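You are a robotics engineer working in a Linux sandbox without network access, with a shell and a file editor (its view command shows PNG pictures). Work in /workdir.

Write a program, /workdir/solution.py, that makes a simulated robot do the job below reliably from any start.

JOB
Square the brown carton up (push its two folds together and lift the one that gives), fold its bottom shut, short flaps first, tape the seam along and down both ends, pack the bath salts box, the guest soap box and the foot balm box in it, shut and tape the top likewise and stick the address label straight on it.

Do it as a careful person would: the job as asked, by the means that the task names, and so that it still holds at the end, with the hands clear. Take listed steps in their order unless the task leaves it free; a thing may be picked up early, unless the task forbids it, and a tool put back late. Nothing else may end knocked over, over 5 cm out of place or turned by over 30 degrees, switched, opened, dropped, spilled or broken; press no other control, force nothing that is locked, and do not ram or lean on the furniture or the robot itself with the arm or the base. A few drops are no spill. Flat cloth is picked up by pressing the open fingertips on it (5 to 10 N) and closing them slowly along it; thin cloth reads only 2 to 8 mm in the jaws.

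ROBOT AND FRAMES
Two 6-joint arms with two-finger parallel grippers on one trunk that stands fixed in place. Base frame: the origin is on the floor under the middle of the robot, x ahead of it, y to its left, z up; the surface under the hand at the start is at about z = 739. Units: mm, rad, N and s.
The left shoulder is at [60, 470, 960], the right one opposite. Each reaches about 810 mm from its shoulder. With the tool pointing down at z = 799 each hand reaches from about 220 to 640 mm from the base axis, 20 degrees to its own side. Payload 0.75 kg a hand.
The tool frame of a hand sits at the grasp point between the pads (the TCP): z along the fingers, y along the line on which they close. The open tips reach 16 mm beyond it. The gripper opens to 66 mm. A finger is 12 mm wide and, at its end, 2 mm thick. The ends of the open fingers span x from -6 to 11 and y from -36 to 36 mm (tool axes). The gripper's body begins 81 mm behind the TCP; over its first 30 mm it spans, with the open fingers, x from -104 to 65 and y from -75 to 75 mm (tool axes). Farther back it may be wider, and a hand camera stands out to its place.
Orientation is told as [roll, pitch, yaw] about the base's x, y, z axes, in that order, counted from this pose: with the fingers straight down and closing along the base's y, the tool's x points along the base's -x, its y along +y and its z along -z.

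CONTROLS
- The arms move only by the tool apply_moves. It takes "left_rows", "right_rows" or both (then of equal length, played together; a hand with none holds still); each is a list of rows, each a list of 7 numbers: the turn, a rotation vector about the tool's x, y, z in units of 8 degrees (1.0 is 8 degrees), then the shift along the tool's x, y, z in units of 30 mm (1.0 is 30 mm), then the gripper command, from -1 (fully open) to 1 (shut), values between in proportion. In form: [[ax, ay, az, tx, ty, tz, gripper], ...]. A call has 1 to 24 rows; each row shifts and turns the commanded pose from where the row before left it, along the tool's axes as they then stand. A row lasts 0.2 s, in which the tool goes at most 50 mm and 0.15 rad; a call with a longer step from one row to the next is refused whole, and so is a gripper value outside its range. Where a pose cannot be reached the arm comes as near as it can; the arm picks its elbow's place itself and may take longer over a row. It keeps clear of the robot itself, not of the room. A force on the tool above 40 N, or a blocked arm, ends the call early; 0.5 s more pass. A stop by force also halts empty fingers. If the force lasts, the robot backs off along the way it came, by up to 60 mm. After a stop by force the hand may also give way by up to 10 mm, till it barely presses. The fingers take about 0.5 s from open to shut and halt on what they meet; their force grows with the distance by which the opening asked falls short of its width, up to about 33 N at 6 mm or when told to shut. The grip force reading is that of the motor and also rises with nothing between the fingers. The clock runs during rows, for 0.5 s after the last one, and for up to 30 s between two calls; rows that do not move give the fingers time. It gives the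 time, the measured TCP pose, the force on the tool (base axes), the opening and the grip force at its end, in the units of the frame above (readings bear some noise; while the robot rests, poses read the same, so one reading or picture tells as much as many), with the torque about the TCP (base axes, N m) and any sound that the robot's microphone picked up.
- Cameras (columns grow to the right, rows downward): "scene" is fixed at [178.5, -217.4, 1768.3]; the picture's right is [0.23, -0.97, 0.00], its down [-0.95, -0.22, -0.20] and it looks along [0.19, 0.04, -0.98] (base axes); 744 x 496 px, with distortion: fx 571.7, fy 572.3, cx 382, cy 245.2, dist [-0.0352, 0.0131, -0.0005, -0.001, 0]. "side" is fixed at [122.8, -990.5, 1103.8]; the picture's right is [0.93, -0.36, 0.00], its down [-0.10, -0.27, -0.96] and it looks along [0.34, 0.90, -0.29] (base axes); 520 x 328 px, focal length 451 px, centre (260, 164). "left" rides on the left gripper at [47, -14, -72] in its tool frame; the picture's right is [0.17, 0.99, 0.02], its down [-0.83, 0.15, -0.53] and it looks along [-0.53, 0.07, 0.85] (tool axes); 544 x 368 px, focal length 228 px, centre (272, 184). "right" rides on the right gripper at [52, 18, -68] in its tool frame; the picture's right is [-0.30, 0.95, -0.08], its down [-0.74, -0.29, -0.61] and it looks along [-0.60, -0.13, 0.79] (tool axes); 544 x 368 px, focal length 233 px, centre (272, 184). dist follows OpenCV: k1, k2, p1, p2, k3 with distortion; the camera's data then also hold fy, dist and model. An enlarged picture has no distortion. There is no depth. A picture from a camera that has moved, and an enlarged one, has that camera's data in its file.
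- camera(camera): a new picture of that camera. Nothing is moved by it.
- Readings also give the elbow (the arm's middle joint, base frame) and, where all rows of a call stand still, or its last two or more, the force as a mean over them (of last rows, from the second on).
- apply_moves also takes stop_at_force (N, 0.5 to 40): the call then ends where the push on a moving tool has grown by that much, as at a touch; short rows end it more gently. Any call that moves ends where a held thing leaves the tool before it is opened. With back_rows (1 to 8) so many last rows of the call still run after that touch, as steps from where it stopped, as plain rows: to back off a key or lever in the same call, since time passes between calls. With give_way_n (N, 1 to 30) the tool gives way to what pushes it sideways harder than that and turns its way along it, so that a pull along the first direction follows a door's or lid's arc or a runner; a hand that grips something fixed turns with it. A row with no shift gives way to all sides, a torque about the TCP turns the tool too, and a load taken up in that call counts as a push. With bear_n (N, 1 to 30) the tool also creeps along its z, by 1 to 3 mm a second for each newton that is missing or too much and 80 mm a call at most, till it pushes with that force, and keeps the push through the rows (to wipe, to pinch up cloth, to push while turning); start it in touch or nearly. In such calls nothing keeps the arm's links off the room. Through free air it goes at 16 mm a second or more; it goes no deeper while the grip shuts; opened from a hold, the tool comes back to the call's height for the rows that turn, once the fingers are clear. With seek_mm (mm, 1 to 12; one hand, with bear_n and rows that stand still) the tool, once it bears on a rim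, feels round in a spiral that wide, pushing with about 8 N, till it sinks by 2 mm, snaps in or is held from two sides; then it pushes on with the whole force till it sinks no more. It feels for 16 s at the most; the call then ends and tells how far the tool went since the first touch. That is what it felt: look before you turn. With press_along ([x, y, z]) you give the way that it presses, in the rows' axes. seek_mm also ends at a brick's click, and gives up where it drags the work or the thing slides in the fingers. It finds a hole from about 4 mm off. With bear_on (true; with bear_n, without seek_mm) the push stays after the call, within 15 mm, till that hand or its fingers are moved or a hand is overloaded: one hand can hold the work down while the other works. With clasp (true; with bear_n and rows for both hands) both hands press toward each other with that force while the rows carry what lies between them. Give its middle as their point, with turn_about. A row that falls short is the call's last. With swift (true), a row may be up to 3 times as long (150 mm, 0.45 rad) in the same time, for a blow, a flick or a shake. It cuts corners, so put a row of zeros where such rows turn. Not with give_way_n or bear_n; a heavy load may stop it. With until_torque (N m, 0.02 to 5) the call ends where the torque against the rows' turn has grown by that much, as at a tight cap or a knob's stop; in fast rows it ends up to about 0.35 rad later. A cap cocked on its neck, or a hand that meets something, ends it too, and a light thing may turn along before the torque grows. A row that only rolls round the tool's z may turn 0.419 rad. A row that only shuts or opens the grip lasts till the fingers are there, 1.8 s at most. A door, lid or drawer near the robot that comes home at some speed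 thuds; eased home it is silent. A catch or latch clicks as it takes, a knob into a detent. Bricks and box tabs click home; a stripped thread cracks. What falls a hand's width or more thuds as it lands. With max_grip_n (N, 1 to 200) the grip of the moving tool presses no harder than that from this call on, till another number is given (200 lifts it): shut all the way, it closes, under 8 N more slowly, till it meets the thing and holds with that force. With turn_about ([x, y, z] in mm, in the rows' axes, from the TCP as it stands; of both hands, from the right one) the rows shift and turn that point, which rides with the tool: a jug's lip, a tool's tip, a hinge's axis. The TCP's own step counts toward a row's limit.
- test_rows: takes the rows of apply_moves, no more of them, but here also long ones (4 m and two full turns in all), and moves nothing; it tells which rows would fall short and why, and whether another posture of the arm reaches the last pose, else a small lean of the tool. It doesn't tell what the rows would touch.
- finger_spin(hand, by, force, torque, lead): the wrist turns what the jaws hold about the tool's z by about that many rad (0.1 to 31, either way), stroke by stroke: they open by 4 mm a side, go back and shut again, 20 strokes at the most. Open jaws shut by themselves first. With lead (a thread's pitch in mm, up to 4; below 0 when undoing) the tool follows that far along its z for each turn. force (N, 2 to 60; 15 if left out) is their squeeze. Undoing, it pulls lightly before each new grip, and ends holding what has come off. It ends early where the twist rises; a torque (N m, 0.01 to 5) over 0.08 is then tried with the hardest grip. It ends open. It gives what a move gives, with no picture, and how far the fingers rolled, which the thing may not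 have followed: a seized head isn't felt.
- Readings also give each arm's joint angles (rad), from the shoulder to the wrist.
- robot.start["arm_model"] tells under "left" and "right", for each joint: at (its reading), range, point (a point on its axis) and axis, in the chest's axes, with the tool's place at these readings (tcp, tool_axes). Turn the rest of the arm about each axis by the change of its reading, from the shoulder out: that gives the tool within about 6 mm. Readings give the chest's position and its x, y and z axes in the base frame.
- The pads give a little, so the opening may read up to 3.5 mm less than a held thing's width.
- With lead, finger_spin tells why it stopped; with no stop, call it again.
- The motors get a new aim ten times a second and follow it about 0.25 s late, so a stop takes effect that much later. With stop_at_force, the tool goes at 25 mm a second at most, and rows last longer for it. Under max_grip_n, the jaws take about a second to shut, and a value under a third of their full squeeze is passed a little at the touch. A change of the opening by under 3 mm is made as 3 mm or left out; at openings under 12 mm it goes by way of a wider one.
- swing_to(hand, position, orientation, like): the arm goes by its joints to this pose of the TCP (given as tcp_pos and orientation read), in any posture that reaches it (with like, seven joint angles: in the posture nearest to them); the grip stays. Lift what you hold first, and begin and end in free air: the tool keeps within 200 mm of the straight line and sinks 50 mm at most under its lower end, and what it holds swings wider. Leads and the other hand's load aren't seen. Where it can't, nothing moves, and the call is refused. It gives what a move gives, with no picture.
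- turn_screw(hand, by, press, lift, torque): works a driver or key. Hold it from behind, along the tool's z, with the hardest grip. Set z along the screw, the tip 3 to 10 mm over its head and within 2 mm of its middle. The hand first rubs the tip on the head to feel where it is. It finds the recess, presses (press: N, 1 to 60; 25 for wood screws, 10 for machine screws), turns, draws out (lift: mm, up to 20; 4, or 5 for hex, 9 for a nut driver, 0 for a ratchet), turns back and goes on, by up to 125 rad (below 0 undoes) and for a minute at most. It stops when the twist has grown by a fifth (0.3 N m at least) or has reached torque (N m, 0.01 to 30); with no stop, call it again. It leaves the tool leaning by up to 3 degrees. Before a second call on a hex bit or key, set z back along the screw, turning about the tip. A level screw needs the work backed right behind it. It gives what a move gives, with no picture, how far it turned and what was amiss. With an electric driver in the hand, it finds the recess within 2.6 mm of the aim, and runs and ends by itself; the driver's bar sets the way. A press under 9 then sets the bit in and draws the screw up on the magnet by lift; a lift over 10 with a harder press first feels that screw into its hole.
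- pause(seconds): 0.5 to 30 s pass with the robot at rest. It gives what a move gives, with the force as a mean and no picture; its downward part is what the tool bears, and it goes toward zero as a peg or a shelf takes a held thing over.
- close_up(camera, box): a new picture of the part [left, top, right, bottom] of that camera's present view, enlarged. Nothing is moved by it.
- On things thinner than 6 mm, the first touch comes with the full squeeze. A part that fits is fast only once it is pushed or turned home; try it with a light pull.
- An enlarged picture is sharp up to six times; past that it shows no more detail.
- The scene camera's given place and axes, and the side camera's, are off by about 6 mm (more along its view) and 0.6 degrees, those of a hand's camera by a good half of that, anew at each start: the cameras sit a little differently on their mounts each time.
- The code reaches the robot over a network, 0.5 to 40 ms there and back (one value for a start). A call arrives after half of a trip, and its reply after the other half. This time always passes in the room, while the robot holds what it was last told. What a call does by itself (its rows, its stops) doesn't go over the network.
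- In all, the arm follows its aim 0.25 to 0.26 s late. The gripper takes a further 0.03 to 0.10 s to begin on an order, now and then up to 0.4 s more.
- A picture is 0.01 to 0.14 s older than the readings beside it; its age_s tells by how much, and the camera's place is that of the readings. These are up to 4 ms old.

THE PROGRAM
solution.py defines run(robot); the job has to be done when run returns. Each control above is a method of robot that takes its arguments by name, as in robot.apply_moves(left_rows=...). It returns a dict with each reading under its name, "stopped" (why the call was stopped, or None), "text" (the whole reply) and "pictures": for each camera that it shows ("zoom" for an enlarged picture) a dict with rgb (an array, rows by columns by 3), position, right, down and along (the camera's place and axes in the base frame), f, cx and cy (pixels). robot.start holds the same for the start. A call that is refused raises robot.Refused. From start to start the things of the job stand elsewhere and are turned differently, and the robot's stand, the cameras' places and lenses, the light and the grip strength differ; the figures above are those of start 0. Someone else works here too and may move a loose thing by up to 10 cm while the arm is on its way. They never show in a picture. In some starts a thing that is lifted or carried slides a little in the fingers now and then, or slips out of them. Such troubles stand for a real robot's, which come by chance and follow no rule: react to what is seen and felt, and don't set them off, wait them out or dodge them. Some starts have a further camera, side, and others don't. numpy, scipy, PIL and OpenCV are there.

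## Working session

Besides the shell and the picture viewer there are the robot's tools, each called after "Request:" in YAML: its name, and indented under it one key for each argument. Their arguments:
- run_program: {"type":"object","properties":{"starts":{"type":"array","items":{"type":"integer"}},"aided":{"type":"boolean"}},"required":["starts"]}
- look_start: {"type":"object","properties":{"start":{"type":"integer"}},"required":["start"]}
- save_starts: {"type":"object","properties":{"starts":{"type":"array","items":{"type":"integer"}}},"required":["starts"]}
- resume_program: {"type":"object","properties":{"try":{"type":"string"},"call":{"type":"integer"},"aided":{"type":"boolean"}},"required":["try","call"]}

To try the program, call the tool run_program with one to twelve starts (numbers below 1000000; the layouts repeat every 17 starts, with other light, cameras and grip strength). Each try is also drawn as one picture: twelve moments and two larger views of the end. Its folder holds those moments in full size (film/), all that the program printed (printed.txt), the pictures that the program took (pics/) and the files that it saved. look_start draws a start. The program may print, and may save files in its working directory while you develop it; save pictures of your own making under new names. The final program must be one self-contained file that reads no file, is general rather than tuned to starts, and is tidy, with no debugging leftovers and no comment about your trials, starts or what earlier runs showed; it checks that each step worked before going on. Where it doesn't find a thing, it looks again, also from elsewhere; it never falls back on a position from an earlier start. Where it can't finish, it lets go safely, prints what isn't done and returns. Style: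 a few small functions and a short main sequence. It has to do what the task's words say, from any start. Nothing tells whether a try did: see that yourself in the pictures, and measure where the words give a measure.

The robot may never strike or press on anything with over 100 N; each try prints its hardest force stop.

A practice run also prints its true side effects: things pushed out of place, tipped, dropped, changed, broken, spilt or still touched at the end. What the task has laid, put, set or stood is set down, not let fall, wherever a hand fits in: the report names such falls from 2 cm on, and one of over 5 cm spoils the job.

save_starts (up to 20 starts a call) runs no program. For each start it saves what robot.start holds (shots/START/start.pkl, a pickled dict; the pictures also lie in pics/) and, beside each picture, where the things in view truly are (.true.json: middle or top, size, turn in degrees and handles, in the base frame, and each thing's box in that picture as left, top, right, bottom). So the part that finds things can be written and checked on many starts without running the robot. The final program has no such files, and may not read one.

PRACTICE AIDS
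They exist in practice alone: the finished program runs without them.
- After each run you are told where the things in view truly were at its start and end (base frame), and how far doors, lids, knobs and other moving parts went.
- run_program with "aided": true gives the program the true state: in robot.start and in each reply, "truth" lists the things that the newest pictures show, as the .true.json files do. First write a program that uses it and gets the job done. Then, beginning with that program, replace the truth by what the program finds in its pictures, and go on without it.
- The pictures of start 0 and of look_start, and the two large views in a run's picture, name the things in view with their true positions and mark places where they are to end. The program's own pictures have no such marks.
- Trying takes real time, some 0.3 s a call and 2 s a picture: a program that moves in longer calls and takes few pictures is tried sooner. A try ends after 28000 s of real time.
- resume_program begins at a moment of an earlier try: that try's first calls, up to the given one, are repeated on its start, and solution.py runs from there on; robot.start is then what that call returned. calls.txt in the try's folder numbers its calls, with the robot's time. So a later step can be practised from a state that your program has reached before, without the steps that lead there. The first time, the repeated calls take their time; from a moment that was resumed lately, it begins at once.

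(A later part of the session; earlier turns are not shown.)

```bash
cd /workdir && cat src/c2_carton.py src/c3_find.py src/d_calibrate.py src/e_cell.py src/f_boxes.py
```

```text
# ---------------------------------------------------------------- the carton

LONG, WIDE, CARD, FLAP = 220, 150, 3.6, 76.5
HALF_HEIGHT = 50.6, 46.7
BROWN = 38, 28, 0.16, 0.62, 0.12


class Carton(collections.namedtuple("Carton", "middle axes corner flaps", defaults=[90, (0,) * 8])):
    """The axes run along the front wall, to the back and toward the first four flaps.
    Walls and flaps go in the order front, right, back, left."""

    @property
    def yaw(self):
        return bearing(self.axes[:, 0])

    def at(self, *place):
        return self.middle + self.axes @ place

    def blocks(self):
        blocks, side = [], about_z(self.corner) @ X
        for i, (along, at) in enumerate(((X, -side * WIDE), (side, X * LONG), (-X, side * WIDE), (-side, -X * LONG))):
            R = self.axes @ np.array([[along[0], -along[1], 0], [along[1], along[0], 0], Z])
            c = self.at(*at / 2) - R[:, 1] * CARD / 2
            half, height = (LONG, WIDE)[i % 2] / 2, HALF_HEIGHT[i % 2]
            blocks.append((c, R, np.array([half, CARD / 2, height])))
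            for end, angle in (1, self.flaps[i]), (-1, self.flaps[i + 4]):
                F = R @ np.array([X, [0, cos(angle), end * sin(angle)], [0, -end * sin(angle), cos(angle)]])
                blocks.append((c + end * (height * R[:, 2] + FLAP / 2 * F[:, 2]), F,
                               np.array([half - CARD, CARD / 2, FLAP / 2])))
        return blocks


def lying(x, y, table, yaw, corner=2):
    """The carton on its front wall, whose middle is at x, y."""
    ex = heading(yaw)
    middle = np.array([x, y, table + CARD]) + WIDE / 2 * (cos(corner) * ex + sin(corner) * Z)
    return Carton(middle, np.column_stack([ex, Z, np.cross(ex, Z)]), corner)


# ---------------------------------------------------------------- finding the things

def patches(view, mask, height, smooth=3):
    """The patches of a mask as rectangles on a level plane, the largest first: middle, length, width, yaw, fill."""
    mask = cv2.morphologyEx(mask.astype(np.uint8), cv2.MORPH_OPEN, np.ones((smooth, smooth)))
    found = []
    for contour in cv2.findContours(mask, cv2.RETR_EXTERNAL, cv2.CHAIN_APPROX_SIMPLE)[0]:
        ground = view.points(contour[:, 0], height)[:, :2].astype(np.float32)
        middle, (a, b), yaw = cv2.minAreaRect(ground)
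        if a * b > 150 and 150 < middle[0] < 1000 and abs(middle[1]) < 900:
            found.append((np.r_[middle, height], max(a, b), min(a, b), yaw + 90 * (b > a), cv2.contourArea(ground) / (a * b)))
    return sorted(found, key=lambda p: -p[1] * p[2] * p[4])


def flat_mask(view):
    return view.mask(BROWN[:4] + (0.33,))


def find_flat(view, table):
    """x, y and yaw of the flat carton's lower long wall."""
    for middle, length, width, yaw, fill in patches(view, flat_mask(view), table + 8, 5):
        if abs(length - 370) < 30 and abs(width - 252) < 30 and fill > 0.6:
            def slot(a):
                return sample(view.bright, view.pixels(middle + np.mgrid[-42:-29, -110:111:44, :1].T[0, [0, 5]] @ about_z(a).T)).min(1).sum()
            yaw = wrap(min(yaw, yaw + 180, key=slot))
            x, seen = fit(lambda x: [(view, view.pose, lying(*x[:2], table, x[2]).blocks(), flat_mask(view))],
                          np.r_[(middle - 75 * heading(yaw))[:2], yaw], [20, 20, 5], (12, 6))
            return x


BOXES = {"guest soap": ((66, 26, 0.25, 1, 0.25), (80, 52, 30)),
         "bath salts": ((268, 35, 0.22, 1, 0.1), (110, 52, 40)),
         "foot balm": ((181, 22, 0.32, 1, 0.2), (75, 40, 36))}
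RED, AMBER, WHITE, GREEN = (0, 17, 0.5, 1, 0.12), (35, 16, 0.6, 1, 0.12), (0, 180, 0, 0.2, 0), (150, 35, 0.09, 0.36, 0.2)


def filled(view, mask, gap_mm):
    """A mask with the gaps up to some width and the holes in it closed."""
    size = int(gap_mm * view.f / (view.pose[0][2] - TABLE)) | 1
    return ndimage.binary_fill_holes(cv2.morphologyEx(mask.astype(np.uint8), cv2.MORPH_CLOSE,
                                                      cv2.getStructuringElement(cv2.MORPH_ELLIPSE, (size, size))))


def pale(view):
    """Where the picture shows white paper."""
    blue = view.rgb[..., 2]
    small = cv2.resize(blue, None, fx=1 / 8, fy=1 / 8, interpolation=cv2.INTER_AREA)
    size = min(int(25 * view.f / (view.pose[0][2] - TABLE)), 41)
    return (view.vivid < 0.3) & (blue > 1.18 * cv2.resize(ndimage.percentile_filter(small, 55, size), blue.shape[::-1]))


def find_box(view, name, floor):
    """A box as a block whose x runs along its top: by the white field in its colour or, on another face, by that alone."""
    colour, size = BOXES[name]
    rated = []
    for middle, length, width, yaw, fill in patches(view, filled(view, pale(view), 6), floor + size[2], 5):
        if 0.74 < length / size[0] < 1.16 and 0.6 < width / size[1] < 1.2 and fill > 0.75:
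            near = view.pixels(middle + np.mgrid[-1:1:41j, -1:1:41j, :1].T[0] * [length / 2 + 12, width / 2 + 12, 0] @ about_z(yaw).T)
            votes = {other: sample(view.mask(BOXES[other][0]), near).mean() for other in BOXES}
            rated.append((2 * votes[name] - sum(votes.values()), middle, yaw, size))
    for middle, length, width, yaw, fill in patches(view, filled(view, view.mask(colour) & (view.vivid > 0.4), 6), floor + 30, 5):
        for sides in np.array(size)[[[0, 1, 2], [0, 2, 1]]]:
            slant = np.abs(about_z(yaw).T @ unit(view.pose[0] - middle)) * sides[2]
            off = norm([length, width] - sides[:2] - slant[:2])
            rated.append((0.03 - off / 700 - (fill < 0.75), middle, yaw, sides))
    vote, middle, yaw, sides = max(rated, key=lambda r: r[0], default=(0,) * 4)
    return (np.r_[middle[:2], floor + sides[2] / 2], about_z(yaw), np.array(sides) / 2) if vote > 0.01 else None


def disc(pose, middle, radius, low, high, count):
    return [block(pose[0] + pose[1] @ middle, pose[1] @ about_z(180 * i / count),
                  *(np.array([radius, radius * np.tan(np.pi / 2 / count), 0]) * s + z * Z for s, z in ((-1, low), (1, high))))
            for i in range(count)]


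ROLL, ROLLER = np.array([38, 9, 0]), np.array([142, -51, 0])


def gun_blocks(pose):
    return ([block(*pose, [-153, -29, -14], [-26, -6, 14]), block(*pose, [80, -63, -29], [154, -5, 29])]
            + disc(pose, ROLL, 53, -29, 29, 4))


def find_gun(view, table):
    """The pose of the tape gun as it lies on its side: x runs from the handle to the roller."""
    mask = view.mask(RED)
    hubs = [p for p in patches(view, mask, table + 53) if abs(p[1] - 74) < 14 and abs(p[2] - 74) < 20]
    handles = [p for p in patches(view, mask, table + 29) if 70 < p[1] < 160 and 18 < p[2] < 55]
    for hub, handle in itertools.product(hubs, handles):
        def pose(x):
            return np.r_[x[:2], table + 29], about_z(x[2])

        yaw = handle[3] + 180 * (heading(handle[3]) @ (hub[0] - handle[0]) < 0)
        x, seen = fit(lambda x: [(view, view.pose, gun_blocks(pose(x))[:1] + disc(pose(x), ROLL, 37, 23, 25, 9), mask)],
                      [*(hub[0] - about_z(yaw) @ ROLL)[:2], yaw], [20, 20, 10], (12, 5), step=4)
        if seen[0] > 0.45:
            return pose(x)


def label_block(pose):
    return block(*pose, [-57, -38, -0.2], [57, 38, 0.2])


def find_label(view, height):
    """The pose of the address label at a height: x runs along it, away from the robot."""
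    mask = filled(view, pale(view), 5)
    for middle, length, width, yaw, fill in patches(view, mask, height, 5):
        if abs(length - 114) < 14 and abs(width - 76) < 12 and fill > 0.8:
            x, seen = fit(lambda x: [(view, view.pose, [label_block((np.r_[x[:2], height], about_z(x[2])))], mask)],
                          [*middle[:2], yaw], [10, 10, 5], (6, 3), step=3)
            return np.r_[x[:2], height], about_z(wrap(x[2], 180))


def find_leaflet(view, table):
    """The standing leaflet as blocks: its foot is the nearest long line with table before it and white behind."""
    green, white, rated = view.mask(GREEN), view.mask(WHITE[:4] + (0.5,)) & ~view.mask(GREEN), []
    for yaw in range(-36, 37, 3):
        grid = np.mgrid[480:900:4, -900:500:10, table:table + 1].T[0] @ about_z(yaw).T
        before, behind = (sample(m, view.pixels(grid + d * heading(yaw))) for m, d in ((green, -8), (white, 8)))
        score = ndimage.uniform_filter1d(before * behind, 42, axis=0, mode="constant") - np.arange(grid.shape[1]) / 400
        rated.append((score.max(), grid.reshape(-1, 3)[score.argmax()], about_z(yaw)))
    score, *foot = max(rated, key=lambda r: r[0])
    return [block(*foot, [d, -215, 0], [193 - d, 215, 2.76 * (d + 32)]) for d in (0, 32, 64) if score > 0.2]


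def find_table(view, table):
    """The table's front and left edges, each as its inward direction and its distance: lines with green behind them only."""
    green = view.mask(GREEN)
    bare = ~green & (view.bright > 0.03) & (view.vivid < 0.36)

    def edge(yaw, grid):
        before, behind, beyond = (sample(mask, view.pixels((grid.T[0] + [d, 0, table]) @ about_z(yaw).T))
                                  for mask, d in ((bare, -6), (green, 6), (green, -20)))
        score = (before * behind - beyond).mean(0)
        return score.max(), yaw, grid[0, score.argmax(), 0, 0]

    front = max(edge(yaw, np.mgrid[120:420:3, -560:400:8, :1]) for yaw in range(-24, 25))
    return [(heading(yaw), distance) for _, yaw, distance in (front, edge(front[1] - 90, np.mgrid[-700:-200:3, 250:750:8, :1]))]


# ---------------------------------------------------------------- calibration

PARK = {"left": tips_at([300, 640, 1020], DOWN), "right": tips_at([290, -740, 1020], DOWN)}


def viewpoints(hand, camera, target, q, count=8):
    """Postures, as unlike as possible, in which a hand's camera looks at a point; each near the one before."""
    options = []
    for toward, tilt, roll, distance in itertools.product(range(0, 360, 45), (10, 45, 75), range(0, 360, 45), (280, 400, 540)):
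        R = leaning(heading(toward), tilt, roll)
        gaze = R @ camera[1] @ unit([0, -0.25, 1])
        pose = target - distance * gaze - R @ camera[0], R
        if gaze[2] < -0.55 and pose[0][2] < 1150:
            option, room = best_posture(hand, [pose])
            span = corners(hand_blocks(hand, pose)[:12]) if room > 12 and abs(option[3]) < 100 else None
            if span is not None and span[:, 2].min() > 880 and 130 < span[:, 0].min() and span[:, 0].max() < 570:
                options.append(option)
    chosen = [q]
    for _ in range(count):
        chosen.append(max(options, key=lambda o: min(norm((o - c) * [3, 3, 3, 1, 1, 0.7]) for c in chosen)))
    for i in range(1, count):
        chosen[i:] = sorted(chosen[i:], key=lambda o: norm(o - chosen[i - 1]))
    return chosen[1:]


def fingertip_gauge(views):
    """Makes a function that tells by how many pixels a camera's mount would misplace the open fingertips."""
    view, gauges = views[0], []
    dark = ndimage.binary_opening(np.max([v.bright for v in views], axis=0) < 0.45, iterations=1)
    labels = ndimage.label(dark[:230])[0]
    for side in 1, -1:
        tip, root, other = (view.tool[0] + np.array(p) * [1, side, 1] @ view.tool[1].T
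                            for p in ([[-3, 33.5, 16], [9.4, 33.5, 16]], [0, 38, 0], [0, -38, 0]))
        near = np.argwhere(labels)[:, ::-1]
        finger = np.argwhere(labels == labels[tuple(near[np.argmin(((near - view.pixels(root)) ** 2).sum(1))][::-1])])
        ways = np.array([heading(bearing(view.pixels(other) - view.pixels(root)) + side * a)[:2] for a in (0, 30, 55)])
        gauges.append((tip, ways, (finger[:, ::-1] @ ways.T).max(0) + 0.7))
    return lambda mount: np.concatenate([(view.pixels(tip, corrected(view, mount, 0)) @ ways.T).max(0) - seen
                                         for tip, ways, seen in gauges])


def calibrate(arms, eyes, views, flat):
    """Find the joints' offsets, the cameras' places and the table's height from views of the flat carton."""
    masks = [flat_mask(view) for view in views]
    parts = {"scene": slice(4, 10), "left": slice(10, 22), "right": slice(22, 34)}

    def scenery(x):
        blocks = lying(*x[:4]).blocks()
        return [(v, corrected(v, *np.split(x[parts[v.camera]], [6])), blocks, m) for v, m in zip(views, masks)]

    gauges = {h: fingertip_gauge([v for v in views if v.camera == h]) for h in HANDS}

    def fingertips(x):
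        return 15 * softened(np.concatenate([gauges[h](x[parts[h]][:6]) for h in HANDS]), 15)

    hand = [3, 3, 4, 0.35, 0.35, 0.35, 1, 1, 1, 2, 2, 4]
    x, seen = fit(scenery, np.r_[flat[:2], TABLE, flat[2], np.zeros(30)], [30, 30, 10, 3, 5, 5, 10, 0.6, 0.6, 0.6] + 2 * hand,
                  (70, 35, 15, 6, 3), step=14, also=fingertips)
    if np.median(seen) < 0.6:
        raise Failed("the cameras do not agree on where the carton lies")
    for camera, part in parts.items():
        eyes.mount[camera] = x[part][:6]
    for hand in HANDS:
        arms.offsets[hand] = x[parts[hand]][6:]
    return x[[0, 1, 3]], x[2]


# ---------------------------------------------------------------- the robot at its table

def best(options, margins, enough, what):
    """The first option whose margins (mm or degrees) are all enough, else the one with the widest."""
    widest, choice = -np.inf, None
    for option in options:
        least = np.inf
        for margin in margins(option):
            least = min(least, margin)
            if least <= widest:
                break
        if least > widest:
            widest, choice = least, option
        if widest >= enough:
            break
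    if widest < -5:
        raise Failed(f"there is no room to {what}")
    return choice


class Cell(Arms):
    """The arms, their eyes and what has been seen."""

    def __init__(self, robot):
        super().__init__(robot)
        self.eyes, self.table, self.edges = Eyes(self), TABLE, None
        self.flat = self.carton = self.gun = self.gun_home = self.gun_hold = self.label = self.workplace = None
        self.solids = {"trunk": TRUNK}

    def obstacles(self, *but):
        return [b for name, blocks in self.solids.items() if name not in but for b in blocks]

    def on_table(self, point):
        return min(inward @ point - distance for inward, distance in self.edges)

    def margins(self, hand, path, obstacles, width=66):
        """The room that a hand has on a path: in its joints, to the obstacles and over the table."""
        yield best_posture(hand, path)[1] + 5
        for pose in path:
            blocks = hand_blocks(hand, pose, width)
            yield min(gap(blocks, obstacles), min(c[2] - np.abs(R[2]) @ h for c, R, h in blocks[8:]) - self.table + 5)

    def park(self, *hands):
        if goals := {h: PARK[h] for h in hands or HANDS if norm(self.aim[h][0] - PARK[h][0]) > 1}:
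            self.reach(**goals)

    def seek(self, what, finder, near, radius):
        """Look for a thing; failing that, again with the arms out of the way, then with the hands' cameras."""
        found = finder(self.eyes.around(near, radius))
        if found is None:
            self.park()
            found = finder(self.eyes.look())
        for hand, y in ("left", 300), ("left", 50), ("right", -250), ("right", -550):
            if found is None:
                self.reach(**{hand: tips_at([330, y, 1080], DOWN)})
                found = finder(self.eyes.look(hand))
                self.park(hand)
        if found is None:
            raise Failed(f"the {what} is not to be seen")
        return found

    def see_box(self, name):
        self.solids[name] = [self.seek(name + " box", lambda v: find_box(v, name, self.table), self.solids[name][0][0], 200)]
        return self.solids[name][0]

    def see_gun(self, near, radius):
        self.gun = self.seek("tape gun", lambda v: find_gun(v, self.table), near, radius)
        self.solids["gun"] = gun_blocks(self.gun)

    def see_label(self, near, radius):
        self.label = self.seek("address label", lambda v: find_label(v, self.table + 75), near, radius)
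        self.solids["feeder"] = [block(*self.label, [-33, -60, -75], [85, 60, 0]), label_block(self.label)]


def survey(cell):
    """Calibrate arms and cameras on the flat carton, then find everything else."""
    cameras = {h: (R.T @ (eye - p), R.T @ axes) for h in HANDS
               for (p, R), (eye, axes) in [(cell.pose(h), View(cell.robot.start["pictures"][h], 1).pose)]}
    cell.park()
    whole = cell.eyes.look()
    flat = cell.seek("flat carton", lambda v: find_flat(v, TABLE), np.array([450, -230, TABLE]), 380)
    middle = lying(*flat[:2], TABLE, flat[2]).middle
    views = [cell.eyes.around(middle, 250)]
    for hand in HANDS:
        for q in viewpoints(hand, cameras[hand], middle, cell.joints(hand)):
            cell.reach(**{hand: forward(hand, q)}, height=980)
            views.append(cell.eyes.look(hand))
        cell.park(hand)
    cell.flat, cell.table = calibrate(cell, cell.eyes, views, flat)
    whole.pose = corrected(whole, cell.eyes.mount["scene"], None)
    cell.edges, cell.solids["leaflet"] = find_table(whole, cell.table), find_leaflet(whole, cell.table)
    cell.see_gun(np.array([520, -520, cell.table]), 360)
    cell.gun_home = cell.gun
    cell.see_label(np.array([560, 120, cell.table]), 300)
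    for name in BOXES:
        cell.solids[name] = [cell.seek(name + " box", lambda v: find_box(v, name, cell.table), np.array([450, 130, cell.table]), 320)]


# ---------------------------------------------------------------- moving the boxes

BOX_GRIP = 8


def box_grasp(box, tilt, roll, side=0):
    """Fingers across a box, leaning along it by tilt and sideways by side."""
    middle, R, half = box
    return tips_at(middle + (half[2] - 20) * Z, turn(R[:, 0], side) @ leaning(R[:, 0], tilt, roll))


def carried(pose, old, new):
    """Where a pose gets to that rides along with a thing."""
    R = new[1] @ old[1].T
    return new[0] + R @ (pose[0] - old[0]), R @ pose[1]


def grasps(box):
    return [box_grasp(box, tilt, roll, side) for side in (0, 10, -10, 18, -18) for tilt in (0, 15, -15, 30, -30) for roll in (0, 180)]


def pick_box(cell, hand, name, plan):
    """Lift a box. plan(box) gives the hand's path, from the grasp on; the path that was used is returned."""
    box = cell.see_box(name)
    for _ in range(5):
        path = plan(box)
        above = shifted(path[0], 70 * Z)
        cell.reach(**{hand: [above, path[0]], hand + "_width": 66}, height=980)
        seen = find_box(cell.eyes.look(hand), name, cell.table)
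        if seen is None or norm(seen[0] - box[0]) > 15:
            cell.park(hand)
            box, before = cell.see_box(name), box
            if seen is not None or norm(box[0] - before[0]) > 4:
                continue
            cell.reach(**{hand: [above, path[0]]}, height=980)
            seen = before
        turned = about_z(wrap(bearing(seen[1][:, 0]) - bearing(box[1][:, 0]), 180)) @ box[1]
        grasp = carried(path[0], box, (seen[0], turned))
        cell.arrive(**{hand: shifted(grasp, 32 * Z)})
        cell.arrive(**{hand: grasp}, speed=80)
        cell.jaws(force=BOX_GRIP, rest=5, **{hand: 0})
        cell.shift(**{hand: 110 * Z})
        if cell.width(hand) > 1.5 * box[2][1]:
            cell.solids[name] = []
            return path
        cell.jaws(**{hand: 66})
        cell.park(hand)
        box = cell.see_box(name)
    raise Failed(f"the {name} box could not be picked up")


def lower_box(cell, hand, pose):
    """Set a held box down where the hand has this pose, and let go."""
    cell.arrive(**{hand: shifted(pose, 14 * Z)}, within=3)
    for _ in range(3):
        height = cell.pose(hand)[0][2]
        cell.shift(**{hand: -min(height - pose[0][2] + 5, 16) * Z}, speed=40)
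        if cell.pose(hand)[0][2] < pose[0][2] + 1 or height - cell.pose(hand)[0][2] < 1:
            break
    cell.jaws(**{hand: 66})


def move_box(cell, name, spots, keep_clear, also=lambda spot: ()):
    """Carry a box with the left hand to the best of some places (x, y, yaw)."""
    others, chosen = cell.obstacles(name), {}

    def plan(box):
        def place_margins(spot):
            yield min(map(cell.on_table, corners([spot])))
            yield gap([spot], others + keep_clear) - 15
            yield from also(spot)
            yield from cell.margins("left", [shifted(carried(grasp, box, spot), h * Z) for h in (110, 0)], others)

        grasp = best(grasps(box), lambda g: cell.margins("left", [shifted(g, 110 * Z), g], others), 10, f"grasp the {name} box")
        chosen["spot"] = best(((np.array([x, y, box[0][2]]), about_z(yaw), box[2]) for x, y, yaw in spots),
                              place_margins, 12, f"put the {name} box")
        return [grasp, carried(grasp, box, chosen["spot"])]

    cell.park("right")
    place = pick_box(cell, "left", name, plan)[1]
    cell.reach([shifted(place, 110 * Z), place], height=900)
    lower_box(cell, "left", place)
    cell.shift(90 * Z)
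    cell.solids[name] = [chosen["spot"]]


def clear_boxes(cell, needed):
    """Set aside the boxes that stand where room is needed."""
    spots = sorted(itertools.product(range(260, 600, 20), range(120, 460, 20), range(0, 360, 45)),
                   key=lambda s: np.hypot(s[0] - 380, s[1] - 250))
    for name in sorted(BOXES, key=lambda name: -cell.solids[name][0][0][1]):
        for _ in range(3):
            if gap(cell.solids[name], needed) < 15:
                move_box(cell, name, spots, needed)
```

```bash
cd /workdir && cat src/h_flaps.py src/i_tape.py src/j_flip.py src/m_main.py
```

```text
# ---------------------------------------------------------------- folding the flaps

FRONT, RIGHT, BACK, LEFT = range(4)


def standing(cell, x, y, yaw, corner=90, flaps=(0,) * 8):
    """The carton on its open lower flaps or, once these are shut, on its bottom."""
    height = HALF_HEIGHT[0] + (CARD / 2 if flaps[4] else FLAP)
    return Carton(np.array([x, y, cell.table + height]), about_z(yaw), corner, tuple(flaps))


def working_room(cell):
    return [block(*standing(cell, *cell.workplace)[:2], [-240, -105, -130], [170, 105, 130])]


def hinge(carton, side):
    """The frame of an upper flap's hinge: x along it, y inward, z up."""
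    middle, R, half = carton.blocks()[3 * side]
    return middle + half[2] * R[:, 2], R


def flap_angle(view, carton, side):
    """The angle at which a flap's fluted edge shows; the old one where it doesn't."""
    (origin, R), old = hinge(carton, side), carton.flaps[side]
    angles, along = np.arange(old - 30, min(old + 30, 100)), np.arange(-60, 61, 2) * (1 if side % 2 else 1.5)
    edge = origin + along[:, None] * R[:, 0] + FLAP * (sin(angles)[:, None] * R[:, 1] + cos(angles)[:, None] * Z)[:, None]
    tone = np.log(sample(view.bright, view.pixels(edge)) + 0.08)
    flutes = np.percentile(np.abs(tone[:, 2:] - tone[:, :-2]), 50, axis=1) * (1 - np.abs(angles - old) / 200)
    return angles[flutes.argmax()] if flutes.max() > 0.07 else old


def find_standing(cell, view, old):
    """The standing carton with the angles of its upper flaps: about as it was, or where the picture is brown."""
    mask, shut = view.mask(BROWN), old.flaps[FRONT] == old.flaps[BACK] == 90

    def model(x):
        return standing(cell, *x[:4], (*x[4:], *old.flaps[4:]))

    guesses = [(*old.middle[:2], old.yaw, old.corner)]
    for middle, _, _, yaw, _ in patches(view, flat_mask(view), old.middle[2] + 20, 5)[:2]:
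        guesses += [(*middle[:2], old.yaw + wrap(yaw - old.yaw, 180) * k, corner) for k in (0, 1) for corner in (90, 60)]
    rated = [(0.45, None)]
    for guess in guesses:
        x = np.array([*guess, *old.flaps[:4]])
        for reaches in (30, 12), (20, 8), (8, 4):
            x, seen = fit(lambda x: [(view, view.pose, model(x).blocks(), mask)], x, [30, 30, 10, 6] + [0.01 if shut else 6] * 4, reaches, inner=True)
            x[4:] = [90 if shut else flap_angle(view, model(x), side) for side in range(4)]
        cell.angles("seen", x, seen * 100, tcarton(cell)[0] if cell.truth else "")  # DEV
        rated.append((seen[0], model(x)))
        if seen[0] > 0.65:
            break
    return max(rated, key=lambda r: r[0])[1]


def see_standing(cell, *expected):
    """Find the standing carton again; the angles of some flaps may be expected anew, as (side, angle)."""
    old = cell.carton._replace(flaps=tuple(dict(expected).get(*flap) for flap in enumerate(cell.carton.flaps)))
    cell.carton = cell.seek("carton", lambda view: find_standing(cell, view, old), old.middle, 260)
    return cell.carton


def pinch_pose(frame, axes, angle, radius=44):
    R = turn(frame[1][:, 0], -angle)
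    return eased("right", tips_at(frame[0] + radius * R @ Z, R @ axes))


def on_flap(frame, angle, off=0):
    """The point on a flap's outer face at which a finger pushes it."""
    radius = np.interp(angle, [20, 90, 120], [58, 44, 36])
    return frame[0] + frame[1] @ turn(X, -angle) @ [0, -CARD / 2 - off, radius]


def astride(frame, axes, point, width=66):
    """The upright hand astride a hinge, with the tip of its outer finger on a point."""
    return eased("right", tips_at(point + width / 2 * frame[1][:, 1], axes))


def across(carton, side):
    """The upright right hand with its jaws across a flap."""
    return about_z(carton.yaw + carton.corner * (side % 2)) @ DOWN


def bend_flap(cell, side, angle):
    """Turn a flap in a pinch; it springs back about half way."""
    frame, axes, begin = hinge(cell.carton, side), across(cell.carton, side), cell.carton.flaps[side]
    arc = [pinch_pose(frame, axes, a) for a in np.linspace(begin, angle, 5)]
    cell.reach(right=[pinch_pose(frame, axes, begin, 100)] + arc, right_width=50, height=1020)
    cell.arrive(right=arc[0])
    cell.jaws(right=0)
    arc = [shifted(pose, -6 * Z) for pose in arc]
    cell.move(right=arc, speed=100, rest=25)
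    cell.move(right=arc[3:1:-1], speed=100)
    cell.jaws(right=66)
    cell.move(right=pinch_pose(frame, axes, 0, 110))
    see_standing(cell, (side, (begin + angle) / 2))


def push_short_flaps(cell):
    """Push the short flaps down in turn, while the other hand keeps the light carton from sliding."""
    near, far, axes = hinge(cell.carton, LEFT), hinge(cell.carton, RIGHT), across(cell.carton, RIGHT)
    steps = {side: [(begin, 12)] + [(a, 0) for a in (*np.linspace(begin, 96, 6), 112)]
             for side, begin in enumerate(cell.carton.flaps)}
    left = [eased("left", tips_at(on_flap(near, *step), leaning(near[1][:, 1], 40))) for step in steps[LEFT]]
    right = [astride(far, axes, on_flap(far, *step), 50) for step in steps[RIGHT]]
    cell.reach([eased("left", shifted(left[0], 45 * Z))] + left, [shifted(right[0], 45 * Z)] + right, height=1020, left_width=0, right_width=50)
    cell.move(left[:2], right[:2], speed=80)
    cell.move(right=right[2:-1], speed=60)
    cell.move(left[2:-1], speed=60)
    cell.move(shifted(left[-1], -15 * Z), right[-1], speed=60, rest=25)
    cell.angles(near[1].T @ (cell.tips("left") - near[0]), far[1].T @ (cell.tips("right") - far[0]) - 25 * Y)  # DEV
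    cell.move(left[-2:2:-1] + [eased("left", shifted(left[3], 50 * Z))], right[-2:2:-1] + [shifted(right[3], 50 * Z)], speed=100)
    cell.park("left")
    see_standing(cell, (LEFT, 62), (RIGHT, 62))


def crease(cell, side):
    """Squeeze a short flap toward its wall, so far that it stays level afterwards."""
    frame, axes = hinge(cell.carton, side), across(cell.carton, side)

    def pose(inward, height, width=66):
        return astride(frame, axes, frame[0] + frame[1] @ [0, inward, height], width)

    cell.reach(right=pose(-16, 100), right_width=66, height=1000)
    cell.arrive(right=pose(-16, 40))
    for step in (-15, 15, 66), (-13, -8, 66), (-6, -28, 66), (-2, -28, 44), (-2, -28, 20):
        cell.grip["right"] = 1 - step[2] / 33
        cell.track(right=pose(*step))
    cell.angles(cell.width("right"), frame[1].T @ (cell.tips("right") - frame[0]))  # DEV
    cell.call("pause", seconds=6)
    cell.grip["right"] = -1
    cell.move(right=[cell.leading("right", pose(-10, h)) for h in (-20, 110)], speed=60)
    see_standing(cell, (side, 92))


def hold_pose(carton, along=-80):
    """The open left hand on both long flaps."""
    return eased("left", tips_at(carton.at(along, 0, HALF_HEIGHT[0] + CARD), leaning(carton.axes[:, 0], 44)))


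def long_flap_paths(carton, toward, tilt):
    """The hands' paths that push the long flaps down; the left one, whose arm gives sideways, aims ahead."""
    far, near = hinge(carton, BACK), hinge(carton, FRONT)
    left = [eased("left", tips_at(far[0] + far[1] @ [14, *place], leaning(heading(carton.yaw + toward), tilt))) for place in
            ((-24, 105), (-16, 58), (-2, 58), (30, 57), (44, 55), (54, 50), (63, 42), (67, 28), (68, 8), (66, -20))]
    right = [tips_at(near[0] + near[1] @ [46, *place], leaning(near[1][:, 1], np.interp(near[0][2] + place[1], [820, 920], [20, 36]))) for place in
             ((-24, 105), (-16, 58), (-4, 58), (8, 57), (19, 55), (29, 51), (42, 41), (53, 27), (60, 8), (60, -12))]
    return left, right


def fold_long_flaps(cell):
    """Push both long flaps down at once. The left hand ends holding both."""
    left, right = best((long_flap_paths(cell.carton, toward, tilt) for toward in (-35, -42, -50) for tilt in (62, 54, 46)),
                       lambda paths: [best_posture("left", paths[0] + [hold_pose(cell.carton)])[1]], 6, "fold the long flaps")
    cell.reach(left + [hold_pose(cell.carton)], right, height=1020, left_width=0, right_width=66)
    cell.move(left, right, speed=70)
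    cell.call("pause", seconds=8)
    cell.angles("long")  # DEV
    hold = hold_pose(see_standing(cell, (FRONT, 90), (BACK, 90)))
    cell.shift(85 * Z, speed=80)
    cell.grip["left"] = -1
    cell.move([shifted(hold, h * Z) for h in (55, 4)], speed=80)
    cell.bear("left", 16)
    cell.shift(right=80 * Z)
    cell.angles("held", cell.carton.axes.T @ (cell.tips("left") - cell.carton.middle))  # DEV


def fold_flaps(cell):
    for side in LEFT, RIGHT:
        bend_flap(cell, side, 45)
    push_short_flaps(cell)
    for side in LEFT, RIGHT:
        assert cell.carton.flaps[side] > 45
        crease(cell, side)
        assert cell.carton.flaps[side] > 75
    fold_long_flaps(cell)


# ---------------------------------------------------------------- taping

ORIGIN = np.zeros(3), np.eye(3)
HANDLE, NOSE, DROOP = np.array([-46, -18, -3]), np.array([154, -51, -29]), 42
END, TOP = LONG / 2 + CARD + 12, HALF_HEIGHT[0] + CARD + 12


def gun_grasp(gun, tilt, twist=0):
    return gun[0] + gun[1] @ HANDLE, gun[1] @ leaning(heading(twist), tilt, 180)


def gun_lift(gun, tilt, twist):
    """The hand's path from above the handle on; the gun turns in a light grip while its nose rests on the table."""
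    grasp = gun_grasp(gun, tilt, twist)
    path = [shifted(grasp, -70 * grasp[1][:, 2]), grasp]
    for t, lift in (0.5, 0), (1, 0), (1, 90):
        lean = tilt + t * (min(tilt, 6) - tilt)
        place = gun[0] + gun[1] @ (NOSE + about_y(t * (DROOP - lean)) @ (HANDLE - NOSE)) + lift * Z
        beyond = max(0, norm((place - SHOULDER["right"])[:2]) - 560)
        path.append((place - t * beyond * outward("right", place), gun_grasp(gun, lean, twist)[1]))
    return path


def plan_lift(cell, gun):
    def margins(path):
        yield from cell.margins("right", path, cell.obstacles("gun", "trunk"))
        yield gap(hand_blocks("right", path[1]), TRUNK) - 18

    return best((gun_lift(gun, tilt, twist) for tilt in (0, 10, 20, 28, 36, -12, -24) for twist in (0, 7, -7, 14, -14)),
                margins, 8, "grasp the tape gun")


def pick_gun(cell):
    for _ in range(4):
        cell.see_gun(cell.gun[0], 260)
        path = plan_lift(cell, cell.gun)
        cell.reach(right=path, right_width=66, height=1000)
        cell.arrive(right=path[1], speed=80)
        cell.jaws(right=0, force=12, rest=5)
        if cell.move(right=path[2:4], speed=80) and cell.jaws(right=0) and cell.move(right=path[4]) and 18 < cell.width("right") < 26:
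            cell.gun_hold, cell.solids["gun"], cell.push["right"] = shifted(gun_grasp(ORIGIN, DROOP), [-10, 0, -4]), [], 4.3 * Z
            return
        cell.jaws(right=66)
        cell.move(right=path[4])
        cell.park("right")
    raise Failed("the tape gun could not be picked up")


def put_gun(cell):
    """Lay the gun back where it first lay, nose first."""
    home = cell.gun_home
    slid = home[1] @ (cell.gun_hold[0] - HANDLE) * [0.7, 0.7, 0]
    path = [shifted(pose, slid) for pose in plan_lift(cell, home)[::-1]]
    cell.reach(right=path, height=1080)
    cell.arrive(right=shifted(path[1], 10 * Z), within=4)
    cell.push["right"] = 0 * Z
    cell.move(right=path[1:4], speed=60)
    cell.jaws(right=66)
    cell.move(right=path[4])
    cell.gun, cell.solids["gun"] = home, gun_blocks(home)


def gun_at(carton, along, height, lean, aside=0):
    """The upright gun with its roller at a place by the seam; the lean is positive with the handle ahead."""
    R = about_z(carton.yaw) @ about_y(-lean) @ np.column_stack([-Z, X, -Y])
    return carton.at(along, aside, height) - R @ ROLLER, R


def holding(cell, gun):
    """The pose of the right hand that brings the gun in it into a pose."""
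    return carried(cell.gun_hold, ORIGIN, gun)


def see_held_gun(cell):
    """Measure how the gun sits in the fingers."""
    hand, before = cell.pose("right"), cell.gun_hold

    def hold(x):
        return before[0] + x[:3], turn(x[3:], 1) @ before[1]

    def blocks(x):
        gun = carried(ORIGIN, hold(x), hand)
        return ([block(*gun, [-150, -28, -15], [-28, -7, 15]), block(gun[0] + gun[1] @ ROLLER, gun[1] @ about_z(117), [0, 11, -24], [100, 12, 24])]
                + disc(gun, ROLL, 53, -24, 24, 9) + disc(gun, ROLLER, 12, -24, 24, 4))

    view = cell.eyes.look("scene", np.r_[corners(blocks(np.zeros(6))) + [40, 40, 0], corners(blocks(np.zeros(6))) - [40, 40, 0]])
    mask = view.mask(AMBER) | view.mask(RED)
    x, seen = max((fit(lambda x: [(view, view.pose, blocks(x), mask)], [0, 0, 0, 0, droop, 0], [5, 1.5, 4, 1, 8, 1], (20, 8, 4))
                   for droop in (0, -8, 8)), key=lambda result: result[1][0])
    cell.gun_hold = hold(x)
    cell.dbg = view, blocks(x), mask  # DEV
    cell.say("hold", cell.gun_hold[0], rotvec(cell.gun_hold[1] @ leaning(X, 0, 180).T), seen * 100)  # DEV
    return seen[0] > 0.5


def roller_path(cell, steps):
    return [holding(cell, gun_at(cell.carton, *step)) for step in steps]


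READY = [(END + 22, TOP, -25), (END + 22, 30, -36)]
UP_AND_OVER = [(END - 22, 54, -46), (END - 12, TOP, -46), (END - 15, TOP + 8, -40), (94, TOP + 4, -35), (85, TOP - 15, -20), (40, TOP - 15, 0)]
ALONG = [(-20, TOP - 15, 12), (-70, TOP - 15, 22)]
OVER = [(-108, TOP - 15, 40), (-END + 2, TOP - 12, 56), (-END + 4, 40, 61)]
BACK_ABOVE = [(-END - 25, 0, 40), (-END - 25, TOP + 40, 30), (0, TOP + 50, 0), (END, TOP + 50, -15)]


def steady_pose(carton):
    """The left hand on the far flap, beside the gun's way."""
    return eased("left", tips_at(carton.at(0, 48, HALF_HEIGHT[0] + CARD), leaning(heading(carton.yaw - 45), 62)), 595)


def roll(cell, steps, speed=50):
    """Run the roller through places by the seam. Tells what was heard."""
    cell.sounds.clear()
    cell.trace = lambda i: [(np.array(steps[i]), cell.carton.axes.T @ (T[0] + T[1] @ ROLLER - cell.carton.middle), cell.carton.axes.T @ rotvec(T[1] @ gun_at(cell.carton, *steps[i])[1].T), "M", 10 * cell.carton.axes[:, 1] @ cell.now["right_moment"]) for T in [tgun(cell)]][0]  # DEV
    cell.move(right=roller_path(cell, steps), speed=speed)
    return cell.sounds


def stick(cell, end, height, lean, overlaps):
    """Press the roller on an end wall, ever harder, till the tape is heard to take."""
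    for overlap in overlaps:
        if "rip" in roll(cell, [(end * (END - overlap), height, lean)]):
            return end * (END - overlap - 2)
    raise Failed("the tape would not stick")


def tape_seam(cell):
    """Lay a strip up the right end, along the seam and down the left end, where the blade cuts it."""
    pick_gun(cell)
    cell.reach(right=roller_path(cell, READY + UP_AND_OVER + ALONG + OVER), height=1080)
    steady = steady_pose(see_standing(cell))
    away = shifted(steady, 40 * Z + 130 * heading(cell.carton.yaw + 135))
    see_held_gun(cell)
    roll(cell, [(END + 4, 10, -43)])
    stick(cell, 1, 10, -46, range(18, 40, 4))
    roll(cell, UP_AND_OVER)
    cell.grip["left"] = 1
    cell.move([shifted(cell.aim["left"], 40 * Z), away])
    see_held_gun(cell)
    roll(cell, ALONG)
    cell.move([shifted(steady, h * Z) for h in (30, 3)], speed=100)
    cell.bear("left", 14)
    roll(cell, OVER)
    along = stick(cell, -1, 36, 61, range(26, 48, 4))
    roll(cell, [(along, -14, 56)])
    cut = any("snap" in roll(cell, [(along, -14, lean)]) for lean in (48, 42, 36, 30))
    roll(cell, BACK_ABOVE[:1])
    cell.move([shifted(steady, 30 * Z), away])
    cell.park("left")
    roll(cell, BACK_ABOVE, 150)
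    put_gun(cell)


# ---------------------------------------------------------------- turning the carton over

PIVOT = -30


def clasp_poses(middle, yaw, angle, off=0):
    """Shut left fingertips as a pivot on one end wall, open right ones that turn the other by an angle."""
    along = heading(yaw)
    R = turn(along, angle) @ leaning(-along, 90, 180)
    R = R @ turn(Y, -R[:, 0] @ (22 * Z - 18 * heading(yaw + 90)))
    reach = (LONG / 2 + CARD + 2 + off) * along
    return tips_at(middle - reach, leaning(heading(yaw - 18), 74)), tips_at(middle + reach, R)


def turning_paths(old, new, way):
    """Both hands' paths: in to the end walls, up, over, down and out."""
    a, b = old.at(0, 0, PIVOT), new.at(0, 0, -PIVOT)
    steps = [(a + 130 * Z, old.yaw, 0, 18), (a, old.yaw, 0, 12), (a, old.yaw, 0)]
    steps += [(np.array([390, -160, a[2] + 105]), -52, angle) for angle in np.linspace(0, way, 10)]
    steps += [(b, new.yaw, way), (b, new.yaw, way, 14), (b + 170 * Z, new.yaw, way, 18)]
    return [list(path) for path in zip(*(clasp_poses(*step) for step in steps))]


def turn_over(cell, place):
    old, new = see_standing(cell), standing(cell, *place, 90, (0,) * 4 + (90,) * 4)
    left, right = max((turning_paths(old, new, way) for way in (180, -180)), key=lambda paths: best_posture("right", paths[1])[1])
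    cell.reach(left, right, left_width=0, right_width=66)
    cell.arrive(left[1], right[1])
    cell.move(left[2], right[2], speed=40)
    cell.push = {"left": 6 * old.axes[:, 0], "right": -6 * old.axes[:, 0]}
    cell.trace = lambda i: [(np.array(T[1:4]) @ (cell.tips("left") - T[0]), np.array(T[1:4]) @ (cell.tips("right") - T[0]), bearing(T[1]), 57 * T[1][2]) for T in [tcarton(cell)]][0]  # DEV
    cell.move(left[2:-2], right[2:-2], speed=80)
    cell.push = {h: 0 * Z for h in HANDS}
    cell.move(left[-3:], right[-3:], speed=80)
    cell.carton = new


# ---------------------------------------------------------------- the job

def find_workplace(cell):
    """Where the carton has to stand for both hands to reach all that they do at it."""
    fixed, hold = cell.obstacles(*BOXES), gun_grasp(ORIGIN, DROOP)

    def margins(place):
        carton, turned = standing(cell, *place), standing(cell, *place, 90, (90,) * 8)
        yield cell.on_table(carton.at(-110, -75, 0)) / 2 + 25
        yield cell.on_table(carton.at(110, -75, 0))
        yield gap(carton.blocks(), fixed) - 25
        yield 595 - stretch("right", tips_at(carton.at(-25, 77, 110), DOWN))
        yield 590 - stretch("left", steady_pose(carton))
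        yield 585 - stretch("right", clasp_poses(carton.at(0, 0, PIVOT), carton.yaw, 0, 12)[1])
        for step in (END + 4, 10, -46), (-END, 40, 61):
            poses = [carried(hold, ORIGIN, gun_at(c, *step)) for c in (carton, turned)]
            yield 562 - stretch("right", poses[0])
            yield gap(hand_blocks("right", poses[1]), cell.solids["leaflet"]) - 10

    places = sorted(itertools.product(range(390, 461, 10), range(-220, -119, 10), range(-60, -41, 2)),
                    key=lambda p: norm([p[0] - 405, p[1] + 165, 4 * (p[2] + 49)]))
    return best(places, margins, 12, "stand the carton")
```

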